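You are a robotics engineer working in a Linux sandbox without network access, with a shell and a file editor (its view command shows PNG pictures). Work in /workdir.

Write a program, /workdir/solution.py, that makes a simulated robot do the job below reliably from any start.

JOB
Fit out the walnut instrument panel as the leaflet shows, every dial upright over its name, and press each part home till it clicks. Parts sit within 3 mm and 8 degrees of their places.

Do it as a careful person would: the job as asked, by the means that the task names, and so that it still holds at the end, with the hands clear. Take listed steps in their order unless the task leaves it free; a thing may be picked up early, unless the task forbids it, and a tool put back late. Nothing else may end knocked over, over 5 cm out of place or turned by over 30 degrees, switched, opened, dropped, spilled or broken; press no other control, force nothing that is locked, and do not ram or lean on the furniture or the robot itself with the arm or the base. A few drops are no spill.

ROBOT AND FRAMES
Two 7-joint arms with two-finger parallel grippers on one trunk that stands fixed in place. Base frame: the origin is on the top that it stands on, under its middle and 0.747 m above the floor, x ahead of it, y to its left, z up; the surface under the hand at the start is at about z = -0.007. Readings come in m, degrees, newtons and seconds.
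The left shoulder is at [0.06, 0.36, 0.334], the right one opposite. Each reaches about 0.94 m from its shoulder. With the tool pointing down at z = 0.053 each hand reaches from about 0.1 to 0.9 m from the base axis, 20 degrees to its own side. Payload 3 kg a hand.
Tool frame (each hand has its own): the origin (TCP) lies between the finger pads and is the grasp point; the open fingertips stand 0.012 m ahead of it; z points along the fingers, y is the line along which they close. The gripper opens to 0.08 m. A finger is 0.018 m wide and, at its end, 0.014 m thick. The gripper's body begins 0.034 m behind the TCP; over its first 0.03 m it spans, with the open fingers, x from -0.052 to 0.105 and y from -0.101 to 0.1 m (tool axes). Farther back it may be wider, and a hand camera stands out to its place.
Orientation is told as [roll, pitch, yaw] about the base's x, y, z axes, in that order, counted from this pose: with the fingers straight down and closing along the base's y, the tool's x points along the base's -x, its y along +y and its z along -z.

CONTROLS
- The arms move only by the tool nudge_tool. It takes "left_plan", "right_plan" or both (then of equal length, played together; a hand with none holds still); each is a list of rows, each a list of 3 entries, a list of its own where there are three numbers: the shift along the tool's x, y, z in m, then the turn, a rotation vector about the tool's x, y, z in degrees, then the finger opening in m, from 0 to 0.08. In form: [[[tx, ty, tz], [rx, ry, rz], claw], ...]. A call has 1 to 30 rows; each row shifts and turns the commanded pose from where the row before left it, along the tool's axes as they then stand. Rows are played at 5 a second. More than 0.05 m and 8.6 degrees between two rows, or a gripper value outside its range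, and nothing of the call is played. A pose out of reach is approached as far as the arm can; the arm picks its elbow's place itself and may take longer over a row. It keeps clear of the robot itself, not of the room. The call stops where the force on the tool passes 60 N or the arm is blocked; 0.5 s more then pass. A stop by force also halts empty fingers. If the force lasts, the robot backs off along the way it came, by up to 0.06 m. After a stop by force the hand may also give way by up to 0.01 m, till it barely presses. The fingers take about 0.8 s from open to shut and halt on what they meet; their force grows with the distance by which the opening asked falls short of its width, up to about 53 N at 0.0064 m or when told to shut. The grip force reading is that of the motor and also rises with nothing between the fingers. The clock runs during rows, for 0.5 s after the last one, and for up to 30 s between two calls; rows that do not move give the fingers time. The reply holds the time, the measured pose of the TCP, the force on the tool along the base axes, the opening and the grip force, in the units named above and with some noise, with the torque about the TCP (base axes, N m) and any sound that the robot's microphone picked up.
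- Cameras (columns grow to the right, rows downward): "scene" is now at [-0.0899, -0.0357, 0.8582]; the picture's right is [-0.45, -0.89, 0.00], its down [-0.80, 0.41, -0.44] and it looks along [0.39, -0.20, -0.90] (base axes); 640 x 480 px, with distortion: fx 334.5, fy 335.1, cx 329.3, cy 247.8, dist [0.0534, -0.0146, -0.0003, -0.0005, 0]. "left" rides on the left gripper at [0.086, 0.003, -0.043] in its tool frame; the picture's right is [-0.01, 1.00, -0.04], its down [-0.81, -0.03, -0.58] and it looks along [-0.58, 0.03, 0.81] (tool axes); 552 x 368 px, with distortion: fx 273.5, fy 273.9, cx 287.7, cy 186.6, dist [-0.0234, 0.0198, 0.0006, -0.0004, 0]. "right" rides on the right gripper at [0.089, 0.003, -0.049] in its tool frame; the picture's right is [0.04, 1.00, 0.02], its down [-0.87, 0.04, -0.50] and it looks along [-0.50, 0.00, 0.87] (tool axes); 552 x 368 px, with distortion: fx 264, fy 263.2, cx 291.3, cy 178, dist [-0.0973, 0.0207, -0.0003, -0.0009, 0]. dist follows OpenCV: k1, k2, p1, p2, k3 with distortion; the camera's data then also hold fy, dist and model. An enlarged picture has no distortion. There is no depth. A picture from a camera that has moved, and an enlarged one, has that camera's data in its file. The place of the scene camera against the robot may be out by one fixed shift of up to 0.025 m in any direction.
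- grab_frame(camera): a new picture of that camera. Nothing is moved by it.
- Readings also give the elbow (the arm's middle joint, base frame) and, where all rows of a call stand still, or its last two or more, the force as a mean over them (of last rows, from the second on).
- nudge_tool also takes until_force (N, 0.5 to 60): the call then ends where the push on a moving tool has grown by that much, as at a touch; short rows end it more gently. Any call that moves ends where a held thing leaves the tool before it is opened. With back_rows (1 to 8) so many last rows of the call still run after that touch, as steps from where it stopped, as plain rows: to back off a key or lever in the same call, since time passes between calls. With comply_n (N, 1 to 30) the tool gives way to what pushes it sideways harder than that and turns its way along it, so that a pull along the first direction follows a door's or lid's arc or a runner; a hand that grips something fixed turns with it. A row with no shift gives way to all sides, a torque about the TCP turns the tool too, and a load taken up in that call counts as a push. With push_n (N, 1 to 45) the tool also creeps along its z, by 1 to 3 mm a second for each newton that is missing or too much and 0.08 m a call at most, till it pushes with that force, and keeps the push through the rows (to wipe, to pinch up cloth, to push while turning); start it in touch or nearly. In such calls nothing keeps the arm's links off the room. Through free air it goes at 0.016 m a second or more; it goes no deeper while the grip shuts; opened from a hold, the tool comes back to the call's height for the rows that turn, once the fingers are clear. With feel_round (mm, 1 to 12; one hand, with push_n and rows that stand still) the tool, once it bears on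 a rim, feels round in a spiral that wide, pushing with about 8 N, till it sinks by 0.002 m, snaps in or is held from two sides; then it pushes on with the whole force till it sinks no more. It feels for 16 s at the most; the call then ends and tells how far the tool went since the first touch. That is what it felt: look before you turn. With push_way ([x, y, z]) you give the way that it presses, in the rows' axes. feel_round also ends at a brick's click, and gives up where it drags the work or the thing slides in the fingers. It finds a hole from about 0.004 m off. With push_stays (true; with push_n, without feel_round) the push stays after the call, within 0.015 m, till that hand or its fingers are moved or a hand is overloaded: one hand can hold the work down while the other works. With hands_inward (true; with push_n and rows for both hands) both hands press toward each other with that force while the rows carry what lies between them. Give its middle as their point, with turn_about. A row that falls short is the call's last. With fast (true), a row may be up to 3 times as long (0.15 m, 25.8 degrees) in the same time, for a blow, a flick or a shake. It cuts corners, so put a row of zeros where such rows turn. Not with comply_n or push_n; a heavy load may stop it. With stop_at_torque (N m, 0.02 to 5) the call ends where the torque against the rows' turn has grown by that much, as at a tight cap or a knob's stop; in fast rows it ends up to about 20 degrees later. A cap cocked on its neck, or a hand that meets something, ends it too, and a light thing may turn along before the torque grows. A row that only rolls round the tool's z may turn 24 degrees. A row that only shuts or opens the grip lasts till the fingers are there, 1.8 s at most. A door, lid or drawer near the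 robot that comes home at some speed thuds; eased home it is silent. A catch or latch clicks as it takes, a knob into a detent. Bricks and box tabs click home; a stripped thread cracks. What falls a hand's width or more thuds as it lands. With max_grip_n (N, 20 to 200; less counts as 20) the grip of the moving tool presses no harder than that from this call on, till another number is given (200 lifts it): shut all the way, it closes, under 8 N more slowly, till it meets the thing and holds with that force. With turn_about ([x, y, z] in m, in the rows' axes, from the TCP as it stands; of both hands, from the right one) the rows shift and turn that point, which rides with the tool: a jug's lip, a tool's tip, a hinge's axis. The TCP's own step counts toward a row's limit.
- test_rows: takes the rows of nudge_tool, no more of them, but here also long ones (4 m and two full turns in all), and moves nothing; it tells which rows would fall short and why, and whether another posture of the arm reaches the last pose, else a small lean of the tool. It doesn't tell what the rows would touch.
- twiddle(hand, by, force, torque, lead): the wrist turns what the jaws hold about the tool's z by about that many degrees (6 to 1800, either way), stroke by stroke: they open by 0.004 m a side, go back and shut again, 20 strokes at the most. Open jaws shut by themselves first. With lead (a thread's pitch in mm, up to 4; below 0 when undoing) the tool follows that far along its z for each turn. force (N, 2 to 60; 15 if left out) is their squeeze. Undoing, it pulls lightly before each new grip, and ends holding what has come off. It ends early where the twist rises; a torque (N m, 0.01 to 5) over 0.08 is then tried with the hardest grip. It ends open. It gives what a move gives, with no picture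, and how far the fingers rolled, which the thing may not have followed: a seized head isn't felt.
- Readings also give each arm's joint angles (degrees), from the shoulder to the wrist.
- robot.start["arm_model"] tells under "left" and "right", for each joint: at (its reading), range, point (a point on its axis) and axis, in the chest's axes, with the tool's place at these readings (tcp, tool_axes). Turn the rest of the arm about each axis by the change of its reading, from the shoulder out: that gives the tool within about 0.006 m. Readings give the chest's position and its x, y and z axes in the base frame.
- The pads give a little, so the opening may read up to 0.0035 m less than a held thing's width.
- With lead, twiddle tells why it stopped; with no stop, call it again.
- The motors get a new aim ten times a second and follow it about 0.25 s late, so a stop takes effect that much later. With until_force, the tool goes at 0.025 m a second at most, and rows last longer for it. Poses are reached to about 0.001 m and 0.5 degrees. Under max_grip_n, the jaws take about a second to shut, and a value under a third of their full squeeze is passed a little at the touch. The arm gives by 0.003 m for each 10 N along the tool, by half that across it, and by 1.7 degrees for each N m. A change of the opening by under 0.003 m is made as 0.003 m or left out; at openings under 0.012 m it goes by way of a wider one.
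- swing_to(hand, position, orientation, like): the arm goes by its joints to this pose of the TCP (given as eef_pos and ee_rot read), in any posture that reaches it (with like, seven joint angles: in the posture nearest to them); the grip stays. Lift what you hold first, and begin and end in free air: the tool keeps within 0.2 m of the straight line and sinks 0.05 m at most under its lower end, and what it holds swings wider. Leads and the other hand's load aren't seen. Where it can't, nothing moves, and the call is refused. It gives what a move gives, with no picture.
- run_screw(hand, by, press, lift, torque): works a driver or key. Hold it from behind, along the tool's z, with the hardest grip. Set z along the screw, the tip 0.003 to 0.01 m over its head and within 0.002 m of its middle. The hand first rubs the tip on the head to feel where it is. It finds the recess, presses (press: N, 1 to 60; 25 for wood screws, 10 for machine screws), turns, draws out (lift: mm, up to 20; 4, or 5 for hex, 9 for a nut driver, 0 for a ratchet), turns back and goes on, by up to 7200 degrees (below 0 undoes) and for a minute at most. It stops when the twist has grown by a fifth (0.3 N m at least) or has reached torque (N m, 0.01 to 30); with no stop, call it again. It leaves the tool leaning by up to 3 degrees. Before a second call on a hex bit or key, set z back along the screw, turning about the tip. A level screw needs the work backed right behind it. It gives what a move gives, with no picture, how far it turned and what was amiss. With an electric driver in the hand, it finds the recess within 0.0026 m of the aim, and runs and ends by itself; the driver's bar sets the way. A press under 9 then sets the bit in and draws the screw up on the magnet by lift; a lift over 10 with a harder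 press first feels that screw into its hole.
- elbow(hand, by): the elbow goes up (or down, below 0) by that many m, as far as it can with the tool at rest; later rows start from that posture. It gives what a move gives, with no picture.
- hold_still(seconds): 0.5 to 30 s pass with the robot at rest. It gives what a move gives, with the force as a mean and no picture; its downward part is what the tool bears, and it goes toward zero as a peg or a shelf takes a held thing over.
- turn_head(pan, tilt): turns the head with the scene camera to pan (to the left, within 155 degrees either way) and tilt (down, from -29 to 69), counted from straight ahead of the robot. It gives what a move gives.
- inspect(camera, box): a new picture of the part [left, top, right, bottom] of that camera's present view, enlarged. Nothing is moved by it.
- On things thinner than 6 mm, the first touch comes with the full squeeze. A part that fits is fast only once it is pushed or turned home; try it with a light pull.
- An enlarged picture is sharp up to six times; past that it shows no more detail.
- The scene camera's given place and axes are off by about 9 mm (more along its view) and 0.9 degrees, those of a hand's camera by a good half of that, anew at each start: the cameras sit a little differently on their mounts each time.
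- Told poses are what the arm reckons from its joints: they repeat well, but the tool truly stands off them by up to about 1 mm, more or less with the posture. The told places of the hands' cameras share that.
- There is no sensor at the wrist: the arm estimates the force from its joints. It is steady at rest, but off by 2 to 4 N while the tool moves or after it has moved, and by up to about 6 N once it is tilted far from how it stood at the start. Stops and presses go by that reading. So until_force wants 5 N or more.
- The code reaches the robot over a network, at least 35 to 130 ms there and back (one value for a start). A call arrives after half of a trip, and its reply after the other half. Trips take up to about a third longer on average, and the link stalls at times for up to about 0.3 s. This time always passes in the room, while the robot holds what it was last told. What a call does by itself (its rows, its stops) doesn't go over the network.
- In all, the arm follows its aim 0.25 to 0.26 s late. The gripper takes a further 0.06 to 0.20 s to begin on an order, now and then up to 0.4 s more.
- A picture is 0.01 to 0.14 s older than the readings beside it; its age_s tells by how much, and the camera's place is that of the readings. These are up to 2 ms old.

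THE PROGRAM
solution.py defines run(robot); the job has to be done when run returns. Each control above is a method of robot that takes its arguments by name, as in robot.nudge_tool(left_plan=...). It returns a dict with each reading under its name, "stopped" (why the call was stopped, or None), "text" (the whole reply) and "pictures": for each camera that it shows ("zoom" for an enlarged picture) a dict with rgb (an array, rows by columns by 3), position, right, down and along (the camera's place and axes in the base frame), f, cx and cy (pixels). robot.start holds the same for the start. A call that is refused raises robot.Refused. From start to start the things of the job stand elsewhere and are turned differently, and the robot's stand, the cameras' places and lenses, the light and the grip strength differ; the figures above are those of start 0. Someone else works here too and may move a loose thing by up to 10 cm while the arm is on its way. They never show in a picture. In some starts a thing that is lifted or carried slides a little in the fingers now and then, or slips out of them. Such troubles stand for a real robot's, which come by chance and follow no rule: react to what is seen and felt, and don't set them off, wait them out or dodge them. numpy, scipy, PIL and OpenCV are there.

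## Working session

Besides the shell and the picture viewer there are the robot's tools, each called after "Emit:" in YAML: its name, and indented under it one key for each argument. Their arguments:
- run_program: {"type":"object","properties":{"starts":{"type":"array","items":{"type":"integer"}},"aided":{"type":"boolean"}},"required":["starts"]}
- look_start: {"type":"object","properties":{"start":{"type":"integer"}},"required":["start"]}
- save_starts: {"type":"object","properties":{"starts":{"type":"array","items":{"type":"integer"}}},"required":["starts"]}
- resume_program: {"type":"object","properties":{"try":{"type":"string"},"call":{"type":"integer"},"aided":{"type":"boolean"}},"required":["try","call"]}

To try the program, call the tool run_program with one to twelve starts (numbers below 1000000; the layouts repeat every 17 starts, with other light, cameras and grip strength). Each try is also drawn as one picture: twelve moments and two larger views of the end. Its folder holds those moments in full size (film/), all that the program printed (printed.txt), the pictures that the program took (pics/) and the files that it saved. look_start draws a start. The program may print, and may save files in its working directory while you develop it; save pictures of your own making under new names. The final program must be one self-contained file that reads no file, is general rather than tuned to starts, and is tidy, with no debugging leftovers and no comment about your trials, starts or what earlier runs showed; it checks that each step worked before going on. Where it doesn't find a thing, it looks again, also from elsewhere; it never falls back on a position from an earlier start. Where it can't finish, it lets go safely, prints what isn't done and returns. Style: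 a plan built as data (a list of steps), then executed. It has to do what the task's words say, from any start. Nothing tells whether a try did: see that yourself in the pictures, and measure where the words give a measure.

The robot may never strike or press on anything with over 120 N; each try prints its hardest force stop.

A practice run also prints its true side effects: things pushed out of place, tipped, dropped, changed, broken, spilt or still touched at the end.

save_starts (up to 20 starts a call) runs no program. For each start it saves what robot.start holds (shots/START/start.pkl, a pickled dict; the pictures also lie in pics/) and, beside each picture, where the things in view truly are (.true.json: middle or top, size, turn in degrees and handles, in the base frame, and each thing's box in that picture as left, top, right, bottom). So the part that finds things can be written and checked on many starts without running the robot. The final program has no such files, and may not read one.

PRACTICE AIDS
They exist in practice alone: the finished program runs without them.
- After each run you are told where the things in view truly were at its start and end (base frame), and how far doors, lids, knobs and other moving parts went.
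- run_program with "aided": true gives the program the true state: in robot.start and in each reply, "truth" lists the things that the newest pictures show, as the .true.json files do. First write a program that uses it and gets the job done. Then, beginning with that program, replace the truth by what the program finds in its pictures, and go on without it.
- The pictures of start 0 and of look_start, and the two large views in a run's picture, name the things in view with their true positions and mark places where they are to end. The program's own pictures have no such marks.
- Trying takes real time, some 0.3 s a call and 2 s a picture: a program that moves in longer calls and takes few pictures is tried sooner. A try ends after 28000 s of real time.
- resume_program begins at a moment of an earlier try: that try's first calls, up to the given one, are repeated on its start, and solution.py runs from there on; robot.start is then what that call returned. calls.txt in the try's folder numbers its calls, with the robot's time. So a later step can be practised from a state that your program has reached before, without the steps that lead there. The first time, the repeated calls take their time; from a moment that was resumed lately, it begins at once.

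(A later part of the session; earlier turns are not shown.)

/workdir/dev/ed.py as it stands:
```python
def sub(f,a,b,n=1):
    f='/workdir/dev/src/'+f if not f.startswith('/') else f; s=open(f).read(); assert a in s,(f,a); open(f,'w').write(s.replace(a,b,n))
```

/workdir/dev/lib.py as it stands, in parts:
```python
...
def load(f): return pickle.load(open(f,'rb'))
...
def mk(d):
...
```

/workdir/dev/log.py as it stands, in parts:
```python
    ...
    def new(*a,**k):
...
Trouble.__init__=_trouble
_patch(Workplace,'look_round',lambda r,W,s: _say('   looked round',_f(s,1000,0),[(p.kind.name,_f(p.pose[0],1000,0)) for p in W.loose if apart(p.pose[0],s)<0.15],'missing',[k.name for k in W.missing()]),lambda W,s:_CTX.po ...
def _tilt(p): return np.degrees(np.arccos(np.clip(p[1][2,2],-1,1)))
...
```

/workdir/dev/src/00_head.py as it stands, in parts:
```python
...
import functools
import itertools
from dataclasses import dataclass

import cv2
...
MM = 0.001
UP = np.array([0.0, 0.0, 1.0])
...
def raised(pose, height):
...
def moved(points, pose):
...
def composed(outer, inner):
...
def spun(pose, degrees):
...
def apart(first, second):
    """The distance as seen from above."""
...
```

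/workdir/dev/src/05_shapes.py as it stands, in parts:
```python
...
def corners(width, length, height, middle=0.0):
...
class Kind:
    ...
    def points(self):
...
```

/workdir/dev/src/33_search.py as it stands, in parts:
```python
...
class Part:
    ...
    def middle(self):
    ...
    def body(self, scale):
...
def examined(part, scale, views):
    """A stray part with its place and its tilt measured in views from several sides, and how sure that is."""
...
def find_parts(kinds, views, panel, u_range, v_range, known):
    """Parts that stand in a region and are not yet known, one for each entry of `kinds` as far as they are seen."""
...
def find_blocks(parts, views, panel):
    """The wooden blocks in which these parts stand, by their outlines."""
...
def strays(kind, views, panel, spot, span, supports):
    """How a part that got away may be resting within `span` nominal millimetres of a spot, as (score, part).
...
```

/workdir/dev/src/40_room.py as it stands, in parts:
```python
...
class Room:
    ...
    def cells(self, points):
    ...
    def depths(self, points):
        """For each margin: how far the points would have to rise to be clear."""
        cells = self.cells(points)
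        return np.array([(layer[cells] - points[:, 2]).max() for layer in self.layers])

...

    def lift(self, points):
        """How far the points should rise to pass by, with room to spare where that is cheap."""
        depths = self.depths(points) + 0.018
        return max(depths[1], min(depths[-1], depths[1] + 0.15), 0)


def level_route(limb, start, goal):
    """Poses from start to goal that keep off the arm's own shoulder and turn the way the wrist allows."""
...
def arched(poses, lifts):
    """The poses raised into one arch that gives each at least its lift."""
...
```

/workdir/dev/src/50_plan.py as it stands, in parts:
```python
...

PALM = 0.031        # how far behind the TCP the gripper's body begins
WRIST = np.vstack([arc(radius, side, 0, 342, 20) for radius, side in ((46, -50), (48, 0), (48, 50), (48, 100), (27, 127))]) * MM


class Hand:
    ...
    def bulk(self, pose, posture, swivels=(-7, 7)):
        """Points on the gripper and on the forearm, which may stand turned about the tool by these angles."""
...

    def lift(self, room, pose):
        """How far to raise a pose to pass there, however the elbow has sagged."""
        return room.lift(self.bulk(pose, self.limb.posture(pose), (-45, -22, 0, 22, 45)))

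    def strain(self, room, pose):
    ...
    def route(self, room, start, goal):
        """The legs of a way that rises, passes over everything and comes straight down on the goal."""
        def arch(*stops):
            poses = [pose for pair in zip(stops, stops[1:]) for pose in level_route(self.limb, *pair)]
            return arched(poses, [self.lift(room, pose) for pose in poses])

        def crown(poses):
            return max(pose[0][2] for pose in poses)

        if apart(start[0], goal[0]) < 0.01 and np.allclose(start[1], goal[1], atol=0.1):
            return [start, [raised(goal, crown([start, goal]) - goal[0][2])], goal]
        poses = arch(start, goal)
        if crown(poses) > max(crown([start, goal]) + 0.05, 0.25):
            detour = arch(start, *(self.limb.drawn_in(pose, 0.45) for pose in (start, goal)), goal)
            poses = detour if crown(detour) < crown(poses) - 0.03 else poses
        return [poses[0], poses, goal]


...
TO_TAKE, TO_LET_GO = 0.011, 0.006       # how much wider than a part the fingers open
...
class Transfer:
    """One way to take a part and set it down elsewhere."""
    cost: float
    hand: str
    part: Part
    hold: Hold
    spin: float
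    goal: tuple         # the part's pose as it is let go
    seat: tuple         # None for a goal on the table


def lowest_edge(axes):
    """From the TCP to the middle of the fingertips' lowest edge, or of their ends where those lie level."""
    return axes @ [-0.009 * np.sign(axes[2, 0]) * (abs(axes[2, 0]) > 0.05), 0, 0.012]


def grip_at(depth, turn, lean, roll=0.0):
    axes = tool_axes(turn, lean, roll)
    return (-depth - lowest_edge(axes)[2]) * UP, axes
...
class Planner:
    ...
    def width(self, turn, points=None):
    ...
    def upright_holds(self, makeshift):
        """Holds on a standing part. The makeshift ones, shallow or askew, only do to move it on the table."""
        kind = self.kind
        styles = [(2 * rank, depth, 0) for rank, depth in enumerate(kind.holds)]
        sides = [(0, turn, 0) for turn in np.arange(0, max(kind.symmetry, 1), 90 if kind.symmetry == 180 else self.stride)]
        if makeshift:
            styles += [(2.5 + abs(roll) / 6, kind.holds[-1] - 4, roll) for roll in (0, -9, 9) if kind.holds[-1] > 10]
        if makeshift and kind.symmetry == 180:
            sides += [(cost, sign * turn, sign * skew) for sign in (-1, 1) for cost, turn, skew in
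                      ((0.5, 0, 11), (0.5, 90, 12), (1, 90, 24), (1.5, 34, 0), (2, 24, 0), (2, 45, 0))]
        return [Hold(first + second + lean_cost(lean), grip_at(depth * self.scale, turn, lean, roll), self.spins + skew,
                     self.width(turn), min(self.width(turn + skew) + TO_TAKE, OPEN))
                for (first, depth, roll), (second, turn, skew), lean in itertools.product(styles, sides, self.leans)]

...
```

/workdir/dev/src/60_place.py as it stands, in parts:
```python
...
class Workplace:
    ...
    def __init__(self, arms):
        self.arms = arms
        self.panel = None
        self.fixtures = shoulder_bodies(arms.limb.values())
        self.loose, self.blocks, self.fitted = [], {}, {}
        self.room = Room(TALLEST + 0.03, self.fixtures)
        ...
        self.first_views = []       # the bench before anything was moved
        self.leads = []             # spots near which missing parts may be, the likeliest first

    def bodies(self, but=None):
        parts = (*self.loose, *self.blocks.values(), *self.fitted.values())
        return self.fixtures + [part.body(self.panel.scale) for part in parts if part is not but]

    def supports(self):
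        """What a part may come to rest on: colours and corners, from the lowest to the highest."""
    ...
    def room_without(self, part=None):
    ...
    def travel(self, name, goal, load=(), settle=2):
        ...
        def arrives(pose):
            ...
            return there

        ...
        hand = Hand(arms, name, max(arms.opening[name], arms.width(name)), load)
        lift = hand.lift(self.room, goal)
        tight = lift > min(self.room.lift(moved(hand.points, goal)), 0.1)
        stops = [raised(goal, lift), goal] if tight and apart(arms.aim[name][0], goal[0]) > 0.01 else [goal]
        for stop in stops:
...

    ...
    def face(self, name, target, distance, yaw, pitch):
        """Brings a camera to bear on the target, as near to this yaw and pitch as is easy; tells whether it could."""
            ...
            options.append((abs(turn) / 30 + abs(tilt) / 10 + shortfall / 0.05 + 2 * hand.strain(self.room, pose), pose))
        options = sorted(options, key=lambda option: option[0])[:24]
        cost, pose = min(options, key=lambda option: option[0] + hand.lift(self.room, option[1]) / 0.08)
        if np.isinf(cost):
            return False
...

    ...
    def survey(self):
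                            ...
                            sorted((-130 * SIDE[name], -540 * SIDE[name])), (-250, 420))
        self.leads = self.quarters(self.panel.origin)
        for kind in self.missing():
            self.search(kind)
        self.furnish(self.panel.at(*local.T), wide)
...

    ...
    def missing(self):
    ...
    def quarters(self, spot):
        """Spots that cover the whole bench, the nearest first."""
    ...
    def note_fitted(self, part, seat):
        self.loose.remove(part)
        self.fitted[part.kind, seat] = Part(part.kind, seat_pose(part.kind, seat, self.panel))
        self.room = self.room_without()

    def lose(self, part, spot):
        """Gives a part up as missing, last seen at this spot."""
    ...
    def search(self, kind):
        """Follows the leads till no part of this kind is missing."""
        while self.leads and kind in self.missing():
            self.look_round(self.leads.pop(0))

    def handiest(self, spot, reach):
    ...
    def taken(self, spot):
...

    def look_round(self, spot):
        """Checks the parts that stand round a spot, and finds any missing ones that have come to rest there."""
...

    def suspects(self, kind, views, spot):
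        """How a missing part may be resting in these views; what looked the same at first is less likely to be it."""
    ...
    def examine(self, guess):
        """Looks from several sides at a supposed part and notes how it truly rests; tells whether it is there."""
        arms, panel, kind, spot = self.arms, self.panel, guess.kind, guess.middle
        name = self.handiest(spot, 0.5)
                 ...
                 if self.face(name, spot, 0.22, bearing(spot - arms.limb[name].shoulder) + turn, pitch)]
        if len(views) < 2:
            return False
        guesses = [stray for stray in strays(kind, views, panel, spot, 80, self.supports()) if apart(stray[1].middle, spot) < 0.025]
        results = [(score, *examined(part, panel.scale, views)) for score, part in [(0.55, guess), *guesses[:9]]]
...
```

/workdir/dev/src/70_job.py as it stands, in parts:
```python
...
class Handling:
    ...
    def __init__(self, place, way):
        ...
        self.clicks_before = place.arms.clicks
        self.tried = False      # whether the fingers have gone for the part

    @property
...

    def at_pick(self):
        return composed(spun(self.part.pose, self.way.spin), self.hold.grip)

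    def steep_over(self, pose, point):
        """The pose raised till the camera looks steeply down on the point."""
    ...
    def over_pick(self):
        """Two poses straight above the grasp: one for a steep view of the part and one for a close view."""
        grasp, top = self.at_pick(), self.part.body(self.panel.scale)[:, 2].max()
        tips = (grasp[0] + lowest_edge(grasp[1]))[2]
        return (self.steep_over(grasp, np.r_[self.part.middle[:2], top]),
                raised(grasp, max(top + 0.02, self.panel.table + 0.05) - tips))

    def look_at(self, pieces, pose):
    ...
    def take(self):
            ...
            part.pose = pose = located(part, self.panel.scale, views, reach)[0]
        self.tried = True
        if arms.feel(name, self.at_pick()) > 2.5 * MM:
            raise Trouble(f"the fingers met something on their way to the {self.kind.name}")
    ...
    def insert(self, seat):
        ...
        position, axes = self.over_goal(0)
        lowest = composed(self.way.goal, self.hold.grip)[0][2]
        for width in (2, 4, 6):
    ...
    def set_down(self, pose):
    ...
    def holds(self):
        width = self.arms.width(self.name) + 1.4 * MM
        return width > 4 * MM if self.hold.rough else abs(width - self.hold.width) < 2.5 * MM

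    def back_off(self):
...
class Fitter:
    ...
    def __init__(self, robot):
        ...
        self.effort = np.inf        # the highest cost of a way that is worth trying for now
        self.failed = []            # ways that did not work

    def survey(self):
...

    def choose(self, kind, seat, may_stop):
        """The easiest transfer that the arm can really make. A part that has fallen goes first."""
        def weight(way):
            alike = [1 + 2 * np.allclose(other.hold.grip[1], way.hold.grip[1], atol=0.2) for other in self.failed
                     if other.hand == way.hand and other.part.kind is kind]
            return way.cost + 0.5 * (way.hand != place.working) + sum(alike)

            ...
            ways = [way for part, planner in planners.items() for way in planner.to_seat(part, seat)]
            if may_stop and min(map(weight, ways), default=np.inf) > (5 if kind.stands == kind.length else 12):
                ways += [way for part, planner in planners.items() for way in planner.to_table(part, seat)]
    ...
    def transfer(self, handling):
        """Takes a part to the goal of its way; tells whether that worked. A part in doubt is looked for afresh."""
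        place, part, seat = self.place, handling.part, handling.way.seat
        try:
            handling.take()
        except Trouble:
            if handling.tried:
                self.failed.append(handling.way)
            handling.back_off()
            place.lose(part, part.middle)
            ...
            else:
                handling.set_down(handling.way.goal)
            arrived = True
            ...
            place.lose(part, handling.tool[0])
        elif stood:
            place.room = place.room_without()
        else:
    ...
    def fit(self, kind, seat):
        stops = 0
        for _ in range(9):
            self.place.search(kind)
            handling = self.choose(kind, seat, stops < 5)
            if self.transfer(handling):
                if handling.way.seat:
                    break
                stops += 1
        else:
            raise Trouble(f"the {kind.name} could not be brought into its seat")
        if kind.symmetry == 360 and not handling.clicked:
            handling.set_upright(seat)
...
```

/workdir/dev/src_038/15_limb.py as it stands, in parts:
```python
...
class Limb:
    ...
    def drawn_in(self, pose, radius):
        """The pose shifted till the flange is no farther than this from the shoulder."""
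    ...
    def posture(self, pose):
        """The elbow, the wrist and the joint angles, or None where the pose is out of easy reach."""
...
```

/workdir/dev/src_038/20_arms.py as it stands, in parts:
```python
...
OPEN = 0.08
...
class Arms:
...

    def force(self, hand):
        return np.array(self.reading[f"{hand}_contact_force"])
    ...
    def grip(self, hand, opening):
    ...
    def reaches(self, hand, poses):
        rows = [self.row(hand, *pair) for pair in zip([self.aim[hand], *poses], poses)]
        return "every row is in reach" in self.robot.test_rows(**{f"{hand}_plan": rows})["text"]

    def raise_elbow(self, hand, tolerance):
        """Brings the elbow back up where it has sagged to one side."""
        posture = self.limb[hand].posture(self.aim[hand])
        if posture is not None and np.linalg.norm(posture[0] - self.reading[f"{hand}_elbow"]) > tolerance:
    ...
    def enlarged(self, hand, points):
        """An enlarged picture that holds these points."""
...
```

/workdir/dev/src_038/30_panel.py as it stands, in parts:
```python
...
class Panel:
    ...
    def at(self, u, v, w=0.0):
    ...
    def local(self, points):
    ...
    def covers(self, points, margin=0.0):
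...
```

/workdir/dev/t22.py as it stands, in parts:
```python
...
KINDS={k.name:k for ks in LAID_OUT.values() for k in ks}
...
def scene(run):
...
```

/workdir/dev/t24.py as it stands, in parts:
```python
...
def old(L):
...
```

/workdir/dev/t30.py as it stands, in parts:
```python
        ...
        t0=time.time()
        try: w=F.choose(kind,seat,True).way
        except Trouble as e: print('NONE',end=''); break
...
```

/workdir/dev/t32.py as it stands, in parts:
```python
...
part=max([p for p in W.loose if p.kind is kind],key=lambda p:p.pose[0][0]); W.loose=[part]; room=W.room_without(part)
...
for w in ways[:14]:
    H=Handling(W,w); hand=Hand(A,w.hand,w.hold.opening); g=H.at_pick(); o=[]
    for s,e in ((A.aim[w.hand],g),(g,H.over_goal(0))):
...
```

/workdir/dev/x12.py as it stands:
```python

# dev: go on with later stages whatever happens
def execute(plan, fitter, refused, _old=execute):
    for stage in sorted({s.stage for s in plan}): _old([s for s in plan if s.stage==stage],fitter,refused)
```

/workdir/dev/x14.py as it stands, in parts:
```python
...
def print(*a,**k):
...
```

View /workdir/v/a.png

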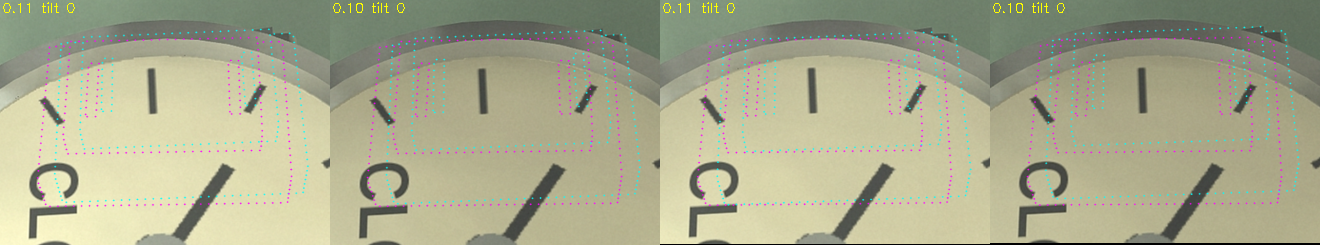

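```bash
cd /workdir && cp -r dev/src dev/src_041 && cat > /tmp/e.py <<'EOF'
exec(open('dev/ed.py').read())
# wall
sub('40_room.py','''    def lift(self, points):
        """How far the points should rise to pass by, with room to spare where that is cheap."""
        depths = self.depths(points) + 0.018
''','''    def walled(self, points):
        """Which of the points are at the wall, where rising does not help."""
        return self.layers[-1][self.cells(points)] > 0.8

    def lift(self, points):
        """How far the points should rise to pass by, with room to spare where that is cheap."""
        depths = self.depths(points[~self.walled(points)]) + 0.018
''')
sub('40_room.py','(layer[cells] - points[:, 2]).max() for','(layer[cells] - points[:, 2]).max(initial=-1) for')
sub('50_plan.py','''    def lift(self, room, pose):
        """How far to raise a pose to pass there, however the elbow has sagged."""
        return room.lift(self.bulk(pose, self.limb.posture(pose), (-45, -22, 0, 22, 45)))
''','''    def sweep(self, pose):
        """Where the gripper and the forearm may be at a pose, however the elbow has sagged."""
        return self.bulk(pose, self.limb.posture(pose), (-45, -22, 0, 22, 45))
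''')
sub('50_plan.py','''        def arch(*stops):
            poses = [pose for pair in zip(stops, stops[1:]) for pose in level_route(self.limb, *pair)]
            return arched(poses, [self.lift(room, pose) for pose in poses])
''','''        def arch(*stops):
            poses = [pose for pair in zip(stops, stops[1:]) for pose in level_route(self.limb, *pair)]
            sweeps = [self.sweep(pose) for pose in poses]
            return arched(poses, [room.lift(sweep) for sweep in sweeps]), any(room.walled(sweep).any() for sweep in sweeps)
''')
sub('50_plan.py','''        poses = arch(start, goal)
        if crown(poses) > max(crown([start, goal]) + 0.05, 0.25):
            detour = arch(start, *(self.limb.drawn_in(pose, 0.45) for pose in (start, goal)), goal)
            poses = detour if crown(detour) < crown(poses) - 0.03 else poses
''','''        poses, walled = arch(start, goal)
        if walled or crown(poses) > max(crown([start, goal]) + 0.05, 0.25):
            detour, _ = arch(start, *(self.limb.drawn_in(pose, INNER_REACH) for pose in (start, goal)), goal)
            poses = detour if walled or crown(detour) < crown(poses) - 0.03 else poses
''')
sub('50_plan.py','''PALM = 0.031        # how far behind the TCP the gripper's body begins
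''','''PALM = 0.031        # how far behind the TCP the gripper's body begins
INNER_REACH = 0.45  # this near to its shoulder, a hand is clear of the wall however it turns
''')
sub('60_place.py','''        lift = hand.lift(self.room, goal)
        tight = lift > min(self.room.lift(moved(hand.points, goal)), 0.1)
        stops = [raised(goal, lift), goal] if tight''','''        walled = self.room.walled(hand.sweep(goal)).any()
        before = hand.limb.drawn_in(goal, INNER_REACH) if walled else goal
        lift = self.room.lift(hand.sweep(before))
        tight = walled or lift > min(self.room.lift(moved(hand.points, goal)), 0.1)
        stops = [raised(before, lift), goal] if tight''')
sub('60_place.py','''        options = sorted(options, key=lambda option: option[0])[:24]
        cost, pose = min(options, key=lambda option: option[0] + hand.lift(self.room, option[1]) / 0.08)
''','''        options = [(cost, pose, hand.sweep(pose)) for cost, pose in sorted(options, key=lambda option: option[0])[:24]]
        cost, pose = min(((cost + self.room.lift(sweep) / 0.08 + 10 * self.room.walled(sweep).any(), pose)
                          for cost, pose, sweep in options), key=lambda option: option[0])
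''')
sub('20_arms.py','''        return "every row is in reach" in self.robot.test_rows(**{f"{hand}_plan": rows})["text"]
''','''        try:
            return "every row is in reach" in self.robot.test_rows(**{f"{hand}_plan": rows})["text"]
        except self.robot.Refused:
            return False
''')
# rough makeshift rocker holds
sub('50_plan.py','''                     self.width(turn), min(self.width(turn + skew) + TO_TAKE, OPEN))
''','''                     self.width(turn), min(self.width(turn + skew) + TO_TAKE, OPEN), kind.symmetry == 180 and (turn + skew) % 90 != 0)
''')
# line of sight
sub('70_job.py','''        grasp, top = self.at_pick(), self.part.body(self.panel.scale)[:, 2].max()
        tips = (grasp[0] + lowest_edge(grasp[1]))[2]
        return (self.steep_over(grasp, np.r_[self.part.middle[:2], top]),
                raised(grasp, max(top + 0.02, self.panel.table + 0.05) - tips))
''','''        def unhindered(pose):
            higher = [raised(pose, height) for height in np.arange(0, 0.15, 0.01)]
            sights = [np.linspace(top, moved(self.arms.eye[self.name], pose) - 0.02 * UP) for pose in higher]
            return higher[np.argmax([room.depths(sight)[0] <= 0 for sight in sights])]

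        grasp, room = self.at_pick(), self.place.room_without(self.part)
        top = np.r_[self.part.middle[:2], self.part.body(self.panel.scale)[:, 2].max()]
        tips = (grasp[0] + lowest_edge(grasp[1]))[2]
        return map(unhindered, (self.steep_over(grasp, top), raised(grasp, max(top[2] + 0.02, self.panel.table + 0.05) - tips)))
''')
EOF
python3 /tmp/e.py && grep -n "\.lift(" dev/src/*.py dev/log.py; python3 dev/t32.py 041_start48 "black rocker" | cut -c1-100 | head -6; python3 dev/t32.py 041_start49 knob | cut -c1-100 | head -5; cat dev/t29.py
```

```text
dev/src/50_plan.py:69:            return arched(poses, [room.lift(sweep) for sweep in sweeps]), any(room.walled(sweep).any() for sweep in sweeps)
dev/src/60_place.py:60:        lift = self.room.lift(hand.sweep(before))
dev/src/60_place.py:61:        tight = walled or lift > min(self.room.lift(moved(hand.points, goal)), 0.1)
dev/src/60_place.py:92:        cost, pose = min(((cost + self.room.lift(sweep) / 0.08 + 10 * self.room.walled(sweep).any(), pose)
[ 0.6434 -0.4276  0.0303] [285.1547 263.6371 -37.6   ] wall v 426.1271616628549
37 3.3554482460021973
9.3 right False [  0. -30.   0.] 169 tool [110. -30.   0.] crowns [0.25 0.25] lift at pick [np.float
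9.3 right False [-34. -30.  -0.] 180 tool [ 87. -30.   0.] crowns [0.2 0.2] lift at pick [np.float64
9.4 right False [ 0. 58.  0.] 0 tool [-59.  58.  -0.] crowns [0.28 0.28] lift at pick [np.float64(0.
9.7 right False [-34. -30.  -0.] 180 tool [ 87. -30.   0.] crowns [0.2 0.2] lift at pick [np.float64
[ 0.5875 -0.4759  0.0137] [290.1255 248.1743 -52.8   ] wall v 394.36497895222794
9 2.5605831146240234
6.0 right True [ 0. 50.  0.] 30.0 tool [-58.  50.  -0.] crowns [0.29 0.29] lift at pick [np.float64(
6.1 right True [ 0. 50.  0.] 30.0 tool [-58.  50.  -0.] crowns [0.29 0.29] lift at pick [np.float64(
6.1 right True [ 0. 50.  0.] 30.0 tool [-58.  50.  -0.] crowns [0.29 0.29] lift at pick [np.float64(
# close verification of fallen parts on recorded data
import sys; _b=sys.argv[1:]; sys.argv=['']
exec(open('/workdir/dev/t28.py').read())
ims=[]
for run,x,W,kind,t in cases(_b):
    V=[mk(v) for v in x['near']]; c=np.array(t['centre']); t0=time.time()
    if not V: continue
    F=[(s,p) for s,p in strays(kind,V,W.panel,c,70,W.supports()) if apart(p.middle,c)<0.02][:9]
    Q=[(s,p,*examined(p,W.panel.scale,V)) for s,p in F]
    print('%-14s tilt %3d n%d %.0fs'%(kind.name,t['tilt'],len(V),time.time()-t0),' | '.join('%.2f/%d -> %.2f/%d/%.1fmm'%(s,tilt(p),sh,tilt(q),np.linalg.norm((q.body(W.panel.scale).min(0)+q.body(W.panel.scale).max(0))/2-c)*1000) for s,p,q,sh in sorted(Q,key=lambda r:-r[3]-r[0]/2)[:3]),flush=True)
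    if Q and t['tilt']>5:
        q=max(Q,key=lambda r:r[3]+r[0]/2)[2]; ims+=[draw(v,kind.pieces,q.pose,W.panel.scale,200) for v in V[:2]]
put('a'+_b[0][:3],tile(ims,6))
```

```bash
cd /workdir; cat > /tmp/p.py <<'EOF'
exec(open('/workdir/dev/lib.py').read())
import re
out=[]
for run in sorted(glob.glob('runs/04[01]_*')):
    lines=[l for l in open(run+'/log.txt') if 'note: examine' in l and re.search(r'\d\.\d\d/\d',l)]
    f=open(run+'/examined.pkl','rb'); seen=[]
    for l in lines:
        try: x=pickle.load(f)
        except Exception: break
        assert x['kind'] in l
        m=np.array(re.search(r'\[([^\]]*)\]',l)[1].split(),float)
        k=sum(n==x['kind'] and np.linalg.norm(m-p)<12 for n,p in seen)
        if k>=1: continue
        seen.append((x['kind'],m)); x['run']=run[5:]; x['line']=l.strip(); out.append(x); print(len(out)-1,run[5:],l.strip()[14:170])
pickle.dump(out,open('v/exam.pkl','wb'))
EOF
python3 /tmp/p.py
```

```text
0 040_start29 water gauge [509 412 21] 0 -> FOUND 0 0.63/0 0.63/0 0.22/80 TRUE water gauge d[-1 -1 22] yaw -106.0/-106 tilt 0
1 040_start29 fuel gauge [317 297 18] 0 -> FOUND 0 0.65/180 0.57/0 0.57/0 0.35/84 TRUE fuel gauge d[-1 -0 21] yaw -136.0/-137 tilt 0
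2 040_start29 clock [278 435 24] 180 -> no 0.45/86 0.24/87 0.21/93 0.20/180 TRUE dash clock d[1 -2 42] yaw -139.0/92 tilt 83
3 040_start29 clock [510 -480 27] 0 -> FOUND 180 0.78/0 0.78/0 0.67/180 0.21/81 TRUE dash clock d[-0 -0 29] yaw -104.0/-90 tilt 0
4 040_start29 clock [290 -322 55] 86 -> no 0.22/91 0.15/87 0.15/85 0.14/86 TRUE orange warning jewel d[-24 48 -35] yaw -4.0/2 tilt 80
5 040_start29 clock [292 -393 55] 86 -> no 0.14/92 0.14/85 0.13/81 0.10/86 TRUE green warning jewel d[-51 -17 -14] yaw 174.0/2 tilt 0
6 040_start29 clock [290 -347 55] 86 -> no 0.15/97 0.12/84 0.11/79 0.11/90 TRUE green warning jewel d[-49 -63 -14] yaw 174.0/2 tilt 0
7 040_start29 clock [253 -310 55] 86 -> no 0.18/90 0.17/88 0.15/84 0.14/86 TRUE orange warning jewel d[13 36 -35] yaw -4.0/92 tilt 80
8 040_start29 orange jewel [272 -266 23] 0 -> FOUND 80 0.80/80 0.39/79 0.35/78 0.34/76 TRUE orange warning jewel d[-6 -8 -3] yaw -4.0/-88 tilt 80
9 040_start29 clock [573 -178 25] 86 -> no 0.28/94 0.28/85 0.22/88 0.22/88 TRUE red dash rocker d[-54 6 6] yaw -1.0/-88 tilt 0
10 040_start29 red rocker [519 -172 14] 0 -> FOUND 0 0.74/0 0.74/0 0.38/180 0.35/83 TRUE red dash rocker d[-0 0 17] yaw -1.0/-1 tilt 0
11 040_start29 black rocker [365 -297 14] 0 -> FOUND 0 0.76/0 0.76/0 0.58/180 0.41/87 TRUE black dash rocker d[-0 1 17] yaw -29.0/-28 tilt 0
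12 040_start29 clock [507 -520 27] 0 -> FOUND 180 0.78/0 0.78/0 0.68/180 0.30/89 TRUE dash clock d[-0 -0 29] yaw -91.0/-92 tilt 0
13 040_start29 black rocker [511 -480 14] 0 -> no 0.53/0 0.53/0 0.32/180 0.28/84 TRUE black dash rocker d[1 1 17] yaw -93.0/-90 tilt 0
14 040_start29 black rocker [379 -303 13] 83 -> no 0.70/0 0.46/180 0.40/84 0.35/81 TRUE black dash rocker d[-14 7 18] yaw -29.0/132 tilt 0
15 040_start29 choke ferrule [356 376 52] 180 -> no 0.23/180 0.17/70 0.16/67 0.15/70 TRUE cream choke pull d[36 34 4] yaw -53.0/92 tilt 0
16 040_start29 choke ferrule [273 -45 82] 77 -> no 0.28/79 0.26/79 0.19/73 0.17/79 TRUE yellow warning jewel d[47 16 4] yaw 20.0/-178 tilt 0
17 040_start29 choke ferrule [331 238 82] 77 -> no 0.46/78 0.33/78 0.30/77 0.29/81 TRUE green warning jewel d[-21 -24 4] yaw 133.0/-8 tilt 0
18 040_start29 black rocker [308 60 89] 83 -> no 0.25/180 0.25/83 0.24/83 0.23/81 TRUE blue warning jewel d[9 -8 -3] yaw 107.0/-128 tilt 0
19 040_start29 black rocker [279 -43 89] 83 -> no 0.29/83 0.20/87 0.19/87 0.17/79 TRUE yellow warning jewel d[41 14 -3] yaw 20.0/92 tilt 0
20 040_start29 choke ferrule [274 -109 82] 77 -> no 0.21/79 0.21/79 0.20/78 0.17/180 TRUE yellow warning jewel d[46 80 4] yaw 20.0/-178 tilt 0
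21 040_start29 black rocker [301 209 89] 83 -> no 0.27/90 0.26/85 0.25/85 0.24/90 TRUE green warning jewel d[9 5 -3] yaw 133.0/-88 tilt 0
22 040_start29 black rocker [273 -104 88] 180 -> no 0.25/84 0.21/87 0.19/180 0.18/82 TRUE yellow warning jewel d[47 75 -2] yaw 20.0/92 tilt 0
23 040_start29 black rocker [317 -185 89] 83 -> no 0.26/93 0.22/81 0.21/84 0.21/77 TRUE green warning jewel d[10 -6 -3] yaw 156.0/-98 tilt 0
24 040_start29 choke ferrule [350 247 82] 77 -> no 0.35/77 0.32/180 0.31/81 0.28/77 TRUE green warning jewel d[-40 -33 4] yaw 133.0/42 tilt 0
25 040_start29 choke ferrule [264 203 84] 180 -> no 0.23/180 0.21/74 0.21/78 0.20/180 TRUE green warning jewel d[46 11 2] yaw 133.0/92 tilt 0
26 040_start29 black rocker [319 226 89] 83 -> no 0.34/85 0.29/83 0.27/89 0.26/81 TRUE green warning jewel d[-9 -12 -3] yaw 133.0/122 tilt 0
27 040_start29 black rocker [343 247 89] 83 -> no 0.23/86 0.21/85 0.19/80 0.18/85 TRUE green warning jewel d[-33 -33 -3] yaw 133.0/-68 tilt 0
28 040_start29 black rocker [323 246 89] 83 -> no 0.29/180 0.21/8 0.20/84 0.16/84 TRUE green warning jewel d[-13 -32 -3] yaw 133.0/92 tilt 0
29 040_start29 choke ferrule [540 -28 6] 77 -> no 0.36/74 0.33/78 0.32/78 0.30/180 TRUE water gauge d[-161 -39 76] yaw -87.0/-98 tilt 0
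30 040_start29 black rocker [377 16 88] 180 -> no 0.17/79 0.14/83 0.13/77 0.13/78 TRUE blue warning jewel d[-60 36 -2] yaw 107.0/164 tilt 0
31 040_start29 black rocker [559 -167 12] 180 -> no 0.33/0 0.32/0 0.31/84 0.29/80 TRUE volt gauge d[-176 19 70] yaw -88.0/-172 tilt 0
32 040_start29 choke ferrule [366 386 52] 180 -> no 0.22/180 0.18/68 0.15/171 0.14/68 TRUE cream choke pull d[26 24 4] yaw -53.0/92 tilt 0
33 040_start29 choke ferrule [241 -362 39] 180 -> no 0.14/78 0.13/75 0.11/74 0.11/180 TRUE orange warning jewel d[25 88 -19] yaw 1.0/92 tilt 80
34 040_start29 choke ferrule [242 -317 39] 180 -> no 0.16/78 0.12/72 0.12/76 0.11/180 TRUE orange warning jewel d[24 43 -19] yaw 1.0/92 tilt 80
35 040_start29 choke ferrule [242 -408 39] 180 -> no 0.13/74 0.11/78 0.11/180 0.11/72 TRUE orange warning jewel d[24 134 -19] yaw 1.0/92 tilt 80
36 040_start29 choke ferrule [283 -362 39] 180 -> no 0.15/75 0.10/180 0.10/79 0.10/79 TRUE orange warning jewel d[-17 88 -19] yaw 1.0/92 tilt 80
37 040_start29 choke ferrule [509 -482 6] 77 -> no 0.27/76 0.23/77 0.21/78 0.20/78 TRUE black dash rocker d[3 3 25] yaw -93.0/172 tilt 0
38 040_start29 choke ferrule [384 -299 9] 180 -> no 0.25/0 0.22/79 0.21/77 0.21/77 TRUE black dash rocker d[-19 3 22] yaw -29.0/92 tilt 0
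39 040_start29 choke ferrule [392 410 52] 180 -> no 0.44/180 0.44/180 0.37/0 0.25/76 TRUE cream choke pull d[-0 1 4] yaw -53.0/92 tilt 0
40 040_start29 choke pull [393 411 31] 0 -> FOUND 0 0.91/0 0.59/180 0.23/0 0.21/77 TRUE cream choke pull d[-1 0 25] yaw -53.0/-88 tilt 0
41 040_start29 choke ferrule [524 -241 6] 77 -> no 0.29/81 0.27/81 0.24/79 0.22/77 TRUE black dash rocker d[-159 -55 25] yaw -29.0/-168 tilt 0
42 040_start29 choke ferrule [293 -355 39] 180 -> no 0.12/84 0.11/180 0.11/81 0.09/76 TRUE orange warning jewel d[-27 81 -19] yaw 1.0/92 tilt 80
43 040_start29 choke ferrule [280 -404 36] 77 -> no 0.12/81 0.12/78 0.12/80 0.11/79 TRUE orange warning jewel d[-14 130 -16] yaw 1.0/172 tilt 80
44 040_start29 knob [521 -241 4] 180 -> FOUND 85 0.67/85 0.55/94 0.26/92 0.24/90 TRUE black dash rocker d[-156 -55 27] yaw -29.0/92 tilt 0
45 040_start29 choke ferrule [508 -346 11] 0 -> no 0.41/0 0.40/0 0.29/180 0.28/76 TRUE black dash rocker d[4 -133 20] yaw -93.0/-88 tilt 0
46 040_start29 choke ferrule [281 -119 82] 77 -> no 0.28/72 0.25/74 0.24/81 0.20/180 TRUE green warning jewel d[46 -72 4] yaw 156.0/-178 tilt 0
47 040_start29 knob [508 -347 6] 0 -> FOUND 0 0.73/0 0.73/0 0.51/180 0.33/86 TRUE black dash rocker d[4 -132 25] yaw -93.0/-88 tilt 0
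48 041_start46 water gauge [558 430 20] 0 -> FOUND 0 0.64/0 0.64/0 TRUE water gauge d[-0 0 23] yaw -105.0/-105 tilt 0
49 041_start46 fuel gauge [337 326 25] 84 -> FOUND 80 0.59/80 0.48/85 0.23/86 0.23/180 TRUE fuel gauge d[-1 0 46] yaw -39.0/42 tilt 80
50 041_start46 fuel gauge [530 360 25] 18 -> FOUND 0 0.58/0 0.47/180 0.26/15 0.25/78 TRUE fuel gauge d[1 1 14] yaw 172.0/-150 tilt 0
51 041_start47 black rocker [550 -463 7] 0 -> FOUND 0 0.73/0 0.73/0 0.42/180 0.31/81 TRUE black dash rocker d[1 -1 17] yaw -147.0/32 tilt 0
52 041_start48 water gauge [458 328 19] 0 -> FOUND 0 0.70/0 0.70/0 0.23/88 0.23/87 TRUE water gauge d[-0 -1 23] yaw -116.0/-117 tilt 0
53 041_start48 black rocker [642 -427 14] 0 -> FOUND 0 0.70/0 0.70/0 0.35/87 0.34/87 TRUE black dash rocker d[-1 -1 17] yaw -59.0/-59 tilt 0
54 041_start49 fuel gauge [380 333 18] 0 -> FOUND 0 0.60/0 0.60/0 0.60/180 0.23/86 TRUE fuel gauge d[-1 -1 20] yaw -31.0/-31 tilt 0
55 041_start50 water gauge [374 166 22] 0 -> FOUND 0 0.72/0 0.72/0 0.23/84 0.19/0 TRUE water gauge d[-0 0 22] yaw -91.0/-90 tilt 0
56 041_start50 knob [503 -585 8] 0 -> FOUND 0 0.71/0 0.71/0 0.64/180 0.35/93 TRUE volt gauge d[-166 210 74] yaw -91.0/-92 tilt 0
```

```bash
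cd /workdir && cat > /tmp/e.py <<'EOF'
exec(open('dev/ed.py').read())
s=open('dev/src/33_search.py').read().rstrip('\n')
s+='''


def recognised(guess, views, panel, supports):
    """How a supposed part truly rests, by close views from several sides; None if it is not there."""
    def merit(result):
        score, part, share = result
        return share + 0.3 * score + part.upright * (share > 0.5) * (0.3 if kind.symmetry == 360 else 0.08)

    kind, spot = guess.kind, guess.middle
    guesses = [stray for stray in strays(kind, views, panel, spot, 80, supports) if apart(stray[1].middle, spot) < 0.025]
    results = sorted(((score, *examined(part, panel.scale, views)) for score, part in [(0.55, guess), *guesses[:9]]), key=merit)
    results += [(score, *examined(part, panel.scale, views)) for score, part, _ in results[-3:]]
    _, part, share = max(results, key=merit)
    return part if share > 0.5 else None


'''
open('dev/src/33_search.py','w').write(s)
EOF
python3 /tmp/e.py; cat > dev/t33.py <<'EOF'
import sys; _a=sys.argv[1:]; sys.argv=['']
exec(open('/workdir/dev/t22.py').read())
X=load('v/exam.pkl'); S={}
_E=[]; _old=examined
def examined(*a):
    r=_old(*a); _E.append(r); return r
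def tilt(p): return np.degrees(np.arccos(np.clip(p.pose[1][2,2],-1,1)))
for i in (map(int,_a) if _a else range(len(X))):
    x=X[i]
    if x['run'] not in S: S={x['run']:scene(x['run'])[2]}
    W=S[x['run']]; _E.clear(); t0=time.time()
    p=recognised(Part(KINDS[x['kind']],x['guess']),[mk(v) for v in x['views']],W.panel,W.supports())
    print(i,x['kind'],'%.0fs'%(time.time()-t0),'FOUND %.0f'%tilt(p) if p else 'no',' '.join('%.2f/%.0f'%(s,tilt(q)) for q,s in sorted(_E[:-3],key=lambda e:-e[1])[:3]),'| again',' '.join('%.2f/%.0f'%(s,tilt(q)) for q,s in _E[-3:]),flush=True)
EOF
python3 dev/t33.py 1 2 3 8 13 14 17 24 29 39 44 45 49 50 54 56
```

```text
1 fuel gauge 19s FOUND 0 0.65/180 0.57/0 0.57/0 | again 0.66/180 0.57/0 0.57/0
2 clock 13s FOUND 83 0.45/86 0.24/87 0.21/93 | again 0.18/180 0.25/86 0.67/83
3 clock 14s FOUND 0 0.78/0 0.78/0 0.67/180 | again 0.67/180 0.78/0 0.78/0
8 orange jewel 11s FOUND 80 0.80/80 0.39/79 0.35/78 | again 0.35/79 0.38/79 0.80/80
13 black rocker 16s FOUND 0 0.53/0 0.53/0 0.32/180 | again 0.33/180 0.53/0 0.53/0
14 black rocker 17s FOUND 0 0.70/0 0.46/180 0.40/84 | again 0.37/84 0.47/180 0.70/0
17 choke ferrule 13s FOUND 76 0.46/78 0.33/78 0.30/77 | again 0.36/78 0.28/75 0.70/76
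24 choke ferrule 15s no 0.35/77 0.32/180 0.31/81 | again 0.33/83 0.31/180 0.33/77
29 choke ferrule 13s no 0.36/74 0.33/78 0.32/78 | again 0.33/77 0.40/73 0.34/77
39 choke ferrule 11s no 0.44/180 0.44/180 0.37/0 | again 0.38/0 0.44/180 0.44/180
44 knob 10s FOUND 85 0.67/85 0.55/94 0.26/92 | again 0.21/98 0.57/94 0.67/85
45 choke ferrule 13s no 0.41/0 0.40/0 0.29/180 | again 0.30/180 0.40/0 0.41/11
49 fuel gauge 18s FOUND 80 0.59/80 0.48/85 0.23/86 | again 0.24/85 0.48/84 0.63/80
50 fuel gauge 19s FOUND 0 0.58/0 0.47/180 0.26/15 | again 0.36/11 0.47/180 0.58/0
54 fuel gauge 20s FOUND 0 0.60/0 0.60/0 0.60/180 | again 0.61/180 0.60/0 0.60/0
56 knob 10s FOUND 0 0.71/0 0.71/0 0.64/180 | again 0.63/180 0.71/0 0.71/0
```

```bash
cd /workdir && cat > /tmp/e.py <<'EOF'
exec(open('dev/ed.py').read())
f='60_place.py'
sub(f,'''        self.leads = []             # spots near which missing parts may be, the likeliest first
''','''        self.lost = {}              # by kind: a missing part as it last stood
        self.leads = {}             # by kind: spots near which a missing part may be, the likeliest first
        self.ruled_out = {}         # by kind: spots at which it was looked for in vain
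''')
sub(f,'''parts = (*self.loose, *self.blocks.values(), *self.fitted.values())
''','''parts = (*self.loose, *self.lost.values(), *self.blocks.values(), *self.fitted.values())
''')
sub(f,'''        self.leads = self.quarters(self.panel.origin)
        for kind in self.missing():
''','''        for kind in self.missing():
''')
sub(f,'''        self.loose.remove(part)
        self.leads = [spot, *self.quarters(spot)]
''','''        self.loose.remove(part)
        self.lost[part.kind], self.leads[part.kind], self.ruled_out[part.kind] = part, [spot, spot, *self.quarters(spot)], []
''')
sub(f,'''        while self.leads and kind in self.missing():
            self.look_round(self.leads.pop(0))
''','''        leads = self.leads.setdefault(kind, self.quarters(self.panel.origin))
        while leads and kind in self.missing():
            self.look_round(kind, leads.pop(0))
''')
s=open('dev/src/'+f).read()
a=s.index('    def look_round'); b=s.index('    def suspects')
s=s[:a]+'''    def look_round(self, wanted, spot):
        """Looks round a spot for a missing part, and sees whether the others there still stand in their places."""
        arms, panel, name = self.arms, self.panel, self.handiest(spot, 0.35)
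        u, v, _ = panel.local(spot)
        views = [arms.enlarged(name, panel.at(*(corners(300, 300, -40) + [u + du, v + dv, 0]).T))
                 for du, dv, _ in corners(110, 110, 0)
                 if self.face(name, panel.at(u + du, v + dv) * [1, 1, 0] + 0.54 * UP, 0, panel.yaw + 90, 22)]
        if not views:
            return
        near = [part for part in self.loose if part.upright and apart(part.middle, spot) < 0.12 and not panel.covers(part.middle)]
        seen = find_parts(self.missing() + [part.kind for part in near], views, panel, (u - 220, u + 220), (v - 220, v + 220),
                          [part for part in self.loose if part not in near])
        gone = [old for old in near if not any(new.kind is old.kind and apart(old.middle, new.middle) < 4 * MM for new in seen)]
        for part in gone:
            self.lose(part, part.middle)
        for kind in [part.kind for part in gone] + [wanted]:
            tried = self.ruled_out.setdefault(kind, [])
            guesses = itertools.chain([part for part in gone + seen if part.kind is kind], self.suspects(kind, views, spot))
            guesses = (guess for guess in guesses if not self.taken(guess.middle) and all(apart(guess.middle, old) > 0.015 for old in tried))
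            for guess in itertools.islice(guesses, 3):
                if self.examine(guess):
                    break
                tried.append(guess.middle)
        self.blocks.update(find_blocks([part for part in self.loose if apart(part.middle, spot) < 0.15], views, panel))
        self.room = self.room_without()

'''+s[b:]
a=s.index('        if len(views) < 2:\n            return False\n        guesses')
s=s[:a]+'''        part = recognised(guess, views, self.panel, self.supports()) if len(views) > 1 else None
        if part is None or self.taken(part.middle):
            return False
        self.loose.append(part)
        self.lost.pop(kind, None)
        self.room = self.room_without()
        return True


'''
s=s.replace('arms, panel, kind, spot = self.arms, self.panel, guess.kind, guess.middle','arms, kind, spot = self.arms, guess.kind, guess.middle')
open('dev/src/'+f,'w').write(s)

sub('50_plan.py','''    seat: tuple         # None for a goal on the table
''','''    seat: tuple         # None for a goal on the table

    @property
    def pick(self):
        return composed(spun(self.part.pose, self.spin), self.hold.grip)

    @property
    def release(self):
        return composed(self.goal, self.hold.grip)
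''')
f='70_job.py'
sub(f,'''        self.tried = False      # whether the fingers have gone for the part
''','')
sub(f,'''        self.tried = True
''','')
sub(f,'''    def at_pick(self):
        return composed(spun(self.part.pose, self.way.spin), self.hold.grip)

''','')
s=open('dev/src/'+f).read()
s=s.replace('self.at_pick()','self.way.pick').replace('composed(self.way.goal, self.hold.grip)','self.way.release')
open('dev/src/'+f,'w').write(s)
sub(f,'''        self.failed = []            # ways that did not work
''','''        self.failed = []            # hands and poses in which something went wrong
        self.attempts = Counter()   # for each part and its seat
''')
sub(f,'''            alike = [1 + 2 * np.allclose(other.hold.grip[1], way.hold.grip[1], atol=0.2) for other in self.failed
                     if other.hand == way.hand and other.part.kind is kind]
''','''            alike = [1 + 2 * np.allclose(axes, pose[1], atol=0.3) for hand, (position, axes) in self.failed
                     for pose in (way.pick, way.release) if hand == way.hand and apart(position, pose[0]) < 0.015]
''')
sub(f,'''            if handling.tried:
                self.failed.append(handling.way)
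            handling.back_off()''','''            self.failed.append((way.hand, way.pick))
            handling.back_off()''')
sub(f,'''        place, part, seat = self.place, handling.part, handling.way.seat
''','''        place, way, part, seat = self.place, handling.way, handling.part, handling.way.seat
''')
sub(f,'handling.set_down(handling.way.goal)','handling.set_down(way.goal)')
sub(f,'self.failed.append(handling.way)','self.failed.append((way.hand, way.release))')
sub(f,'''        elif stood:
''','''        elif stood and not way.hold.rough:
''')
sub(f,'''        stops = 0
        for _ in range(9):
            self.place.search(kind)
            handling = self.choose(kind, seat, stops < 5)
            if self.transfer(handling):
                if handling.way.seat:
                    break
                stops += 1
        else:
''','''        self.place.search(kind)
        while self.attempts[kind, seat] < 12:
            handling = self.choose(kind, seat)
            self.attempts[kind, seat] += 1
            if self.transfer(handling) and handling.way.seat:
                break
            self.place.search(kind)
        else:
''')
sub(f,'def choose(self, kind, seat, may_stop):','def choose(self, kind, seat):')
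sub(f,'if may_stop and min(','if min(')
sub('00_head.py','import itertools\n','import itertools\nfrom collections import Counter\n')
EOF
python3 /tmp/e.py
sed -i 's/F.choose(kind,seat,True)/F.choose(kind,seat)/' dev/t24.py dev/t30.py; sed -i 's/H.at_pick()/w.pick/' dev/t32.py
sed -i "s/lambda r,W,s: _say('   looked round'/lambda r,W,k,s: _say('   looked round'/; s/lambda W,s:_CTX.pop('kind',0))/lambda W,k,s:_CTX.pop('kind',0))/" dev/log.py
dev/build.sh dev/log.py dev/x12.py; grep -n "choose(" dev/*.py | cut -c1-120; python3 dev/t24.py 041_start48 041_start49 041_start47
```

```text
dev/t24.py:21:            H=F.choose(kind,seat); direct=H.way.seat; part=H.part
dev/t30.py:17:        try: w=F.choose(kind,seat).way
041_start48 33s rocker relay Rt0/2:5.0; rocker relay Rt-34/-14:5.8; rocker relay Rt0/54s-11:9.4
041_start49 40s rocker Rt0/38:5.9; rocker relay Rt0/2:5.6; rocker relay Rt0/2:7.0; knob R50:6.2
041_start47 45s rocker relay Rt0/10:3.3; rocker Rt0/42:6.9; rocker relay Rt45/38r9:16.7; knob relay R-2s-7:6.9
```

```bash
cd /workdir && cat > /tmp/e.py <<'EOF'
exec(open('dev/ed.py').read())
sub('70_job.py','''        return width > 4 * MM if self.hold.rough else abs(width - self.hold.width) < 2.5 * MM
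''','''        return self.arms.squeezes(self.name) and (width > 4 * MM if self.hold.rough else abs(width - self.hold.width) < 2.5 * MM)
''')
sub('20_arms.py','''    def force(self, hand):''','''    def squeezes(self, hand):
        return self.reading[f"{hand}_grip_force"] > 6

    def force(self, hand):''')
EOF
python3 /tmp/e.py; dev/build.sh dev/log.py dev/x12.py; grep -h -B1 "^  insert\|^  set_down" runs/04[1]_*/log.txt runs/032*/log.txt | grep -o "w[0-9.]*/[0-9]*" | cut -d/ -f2 | sort -n | uniq -c | head -4
```

```text
     17 20
      2 21
     18 22
      1 23
```

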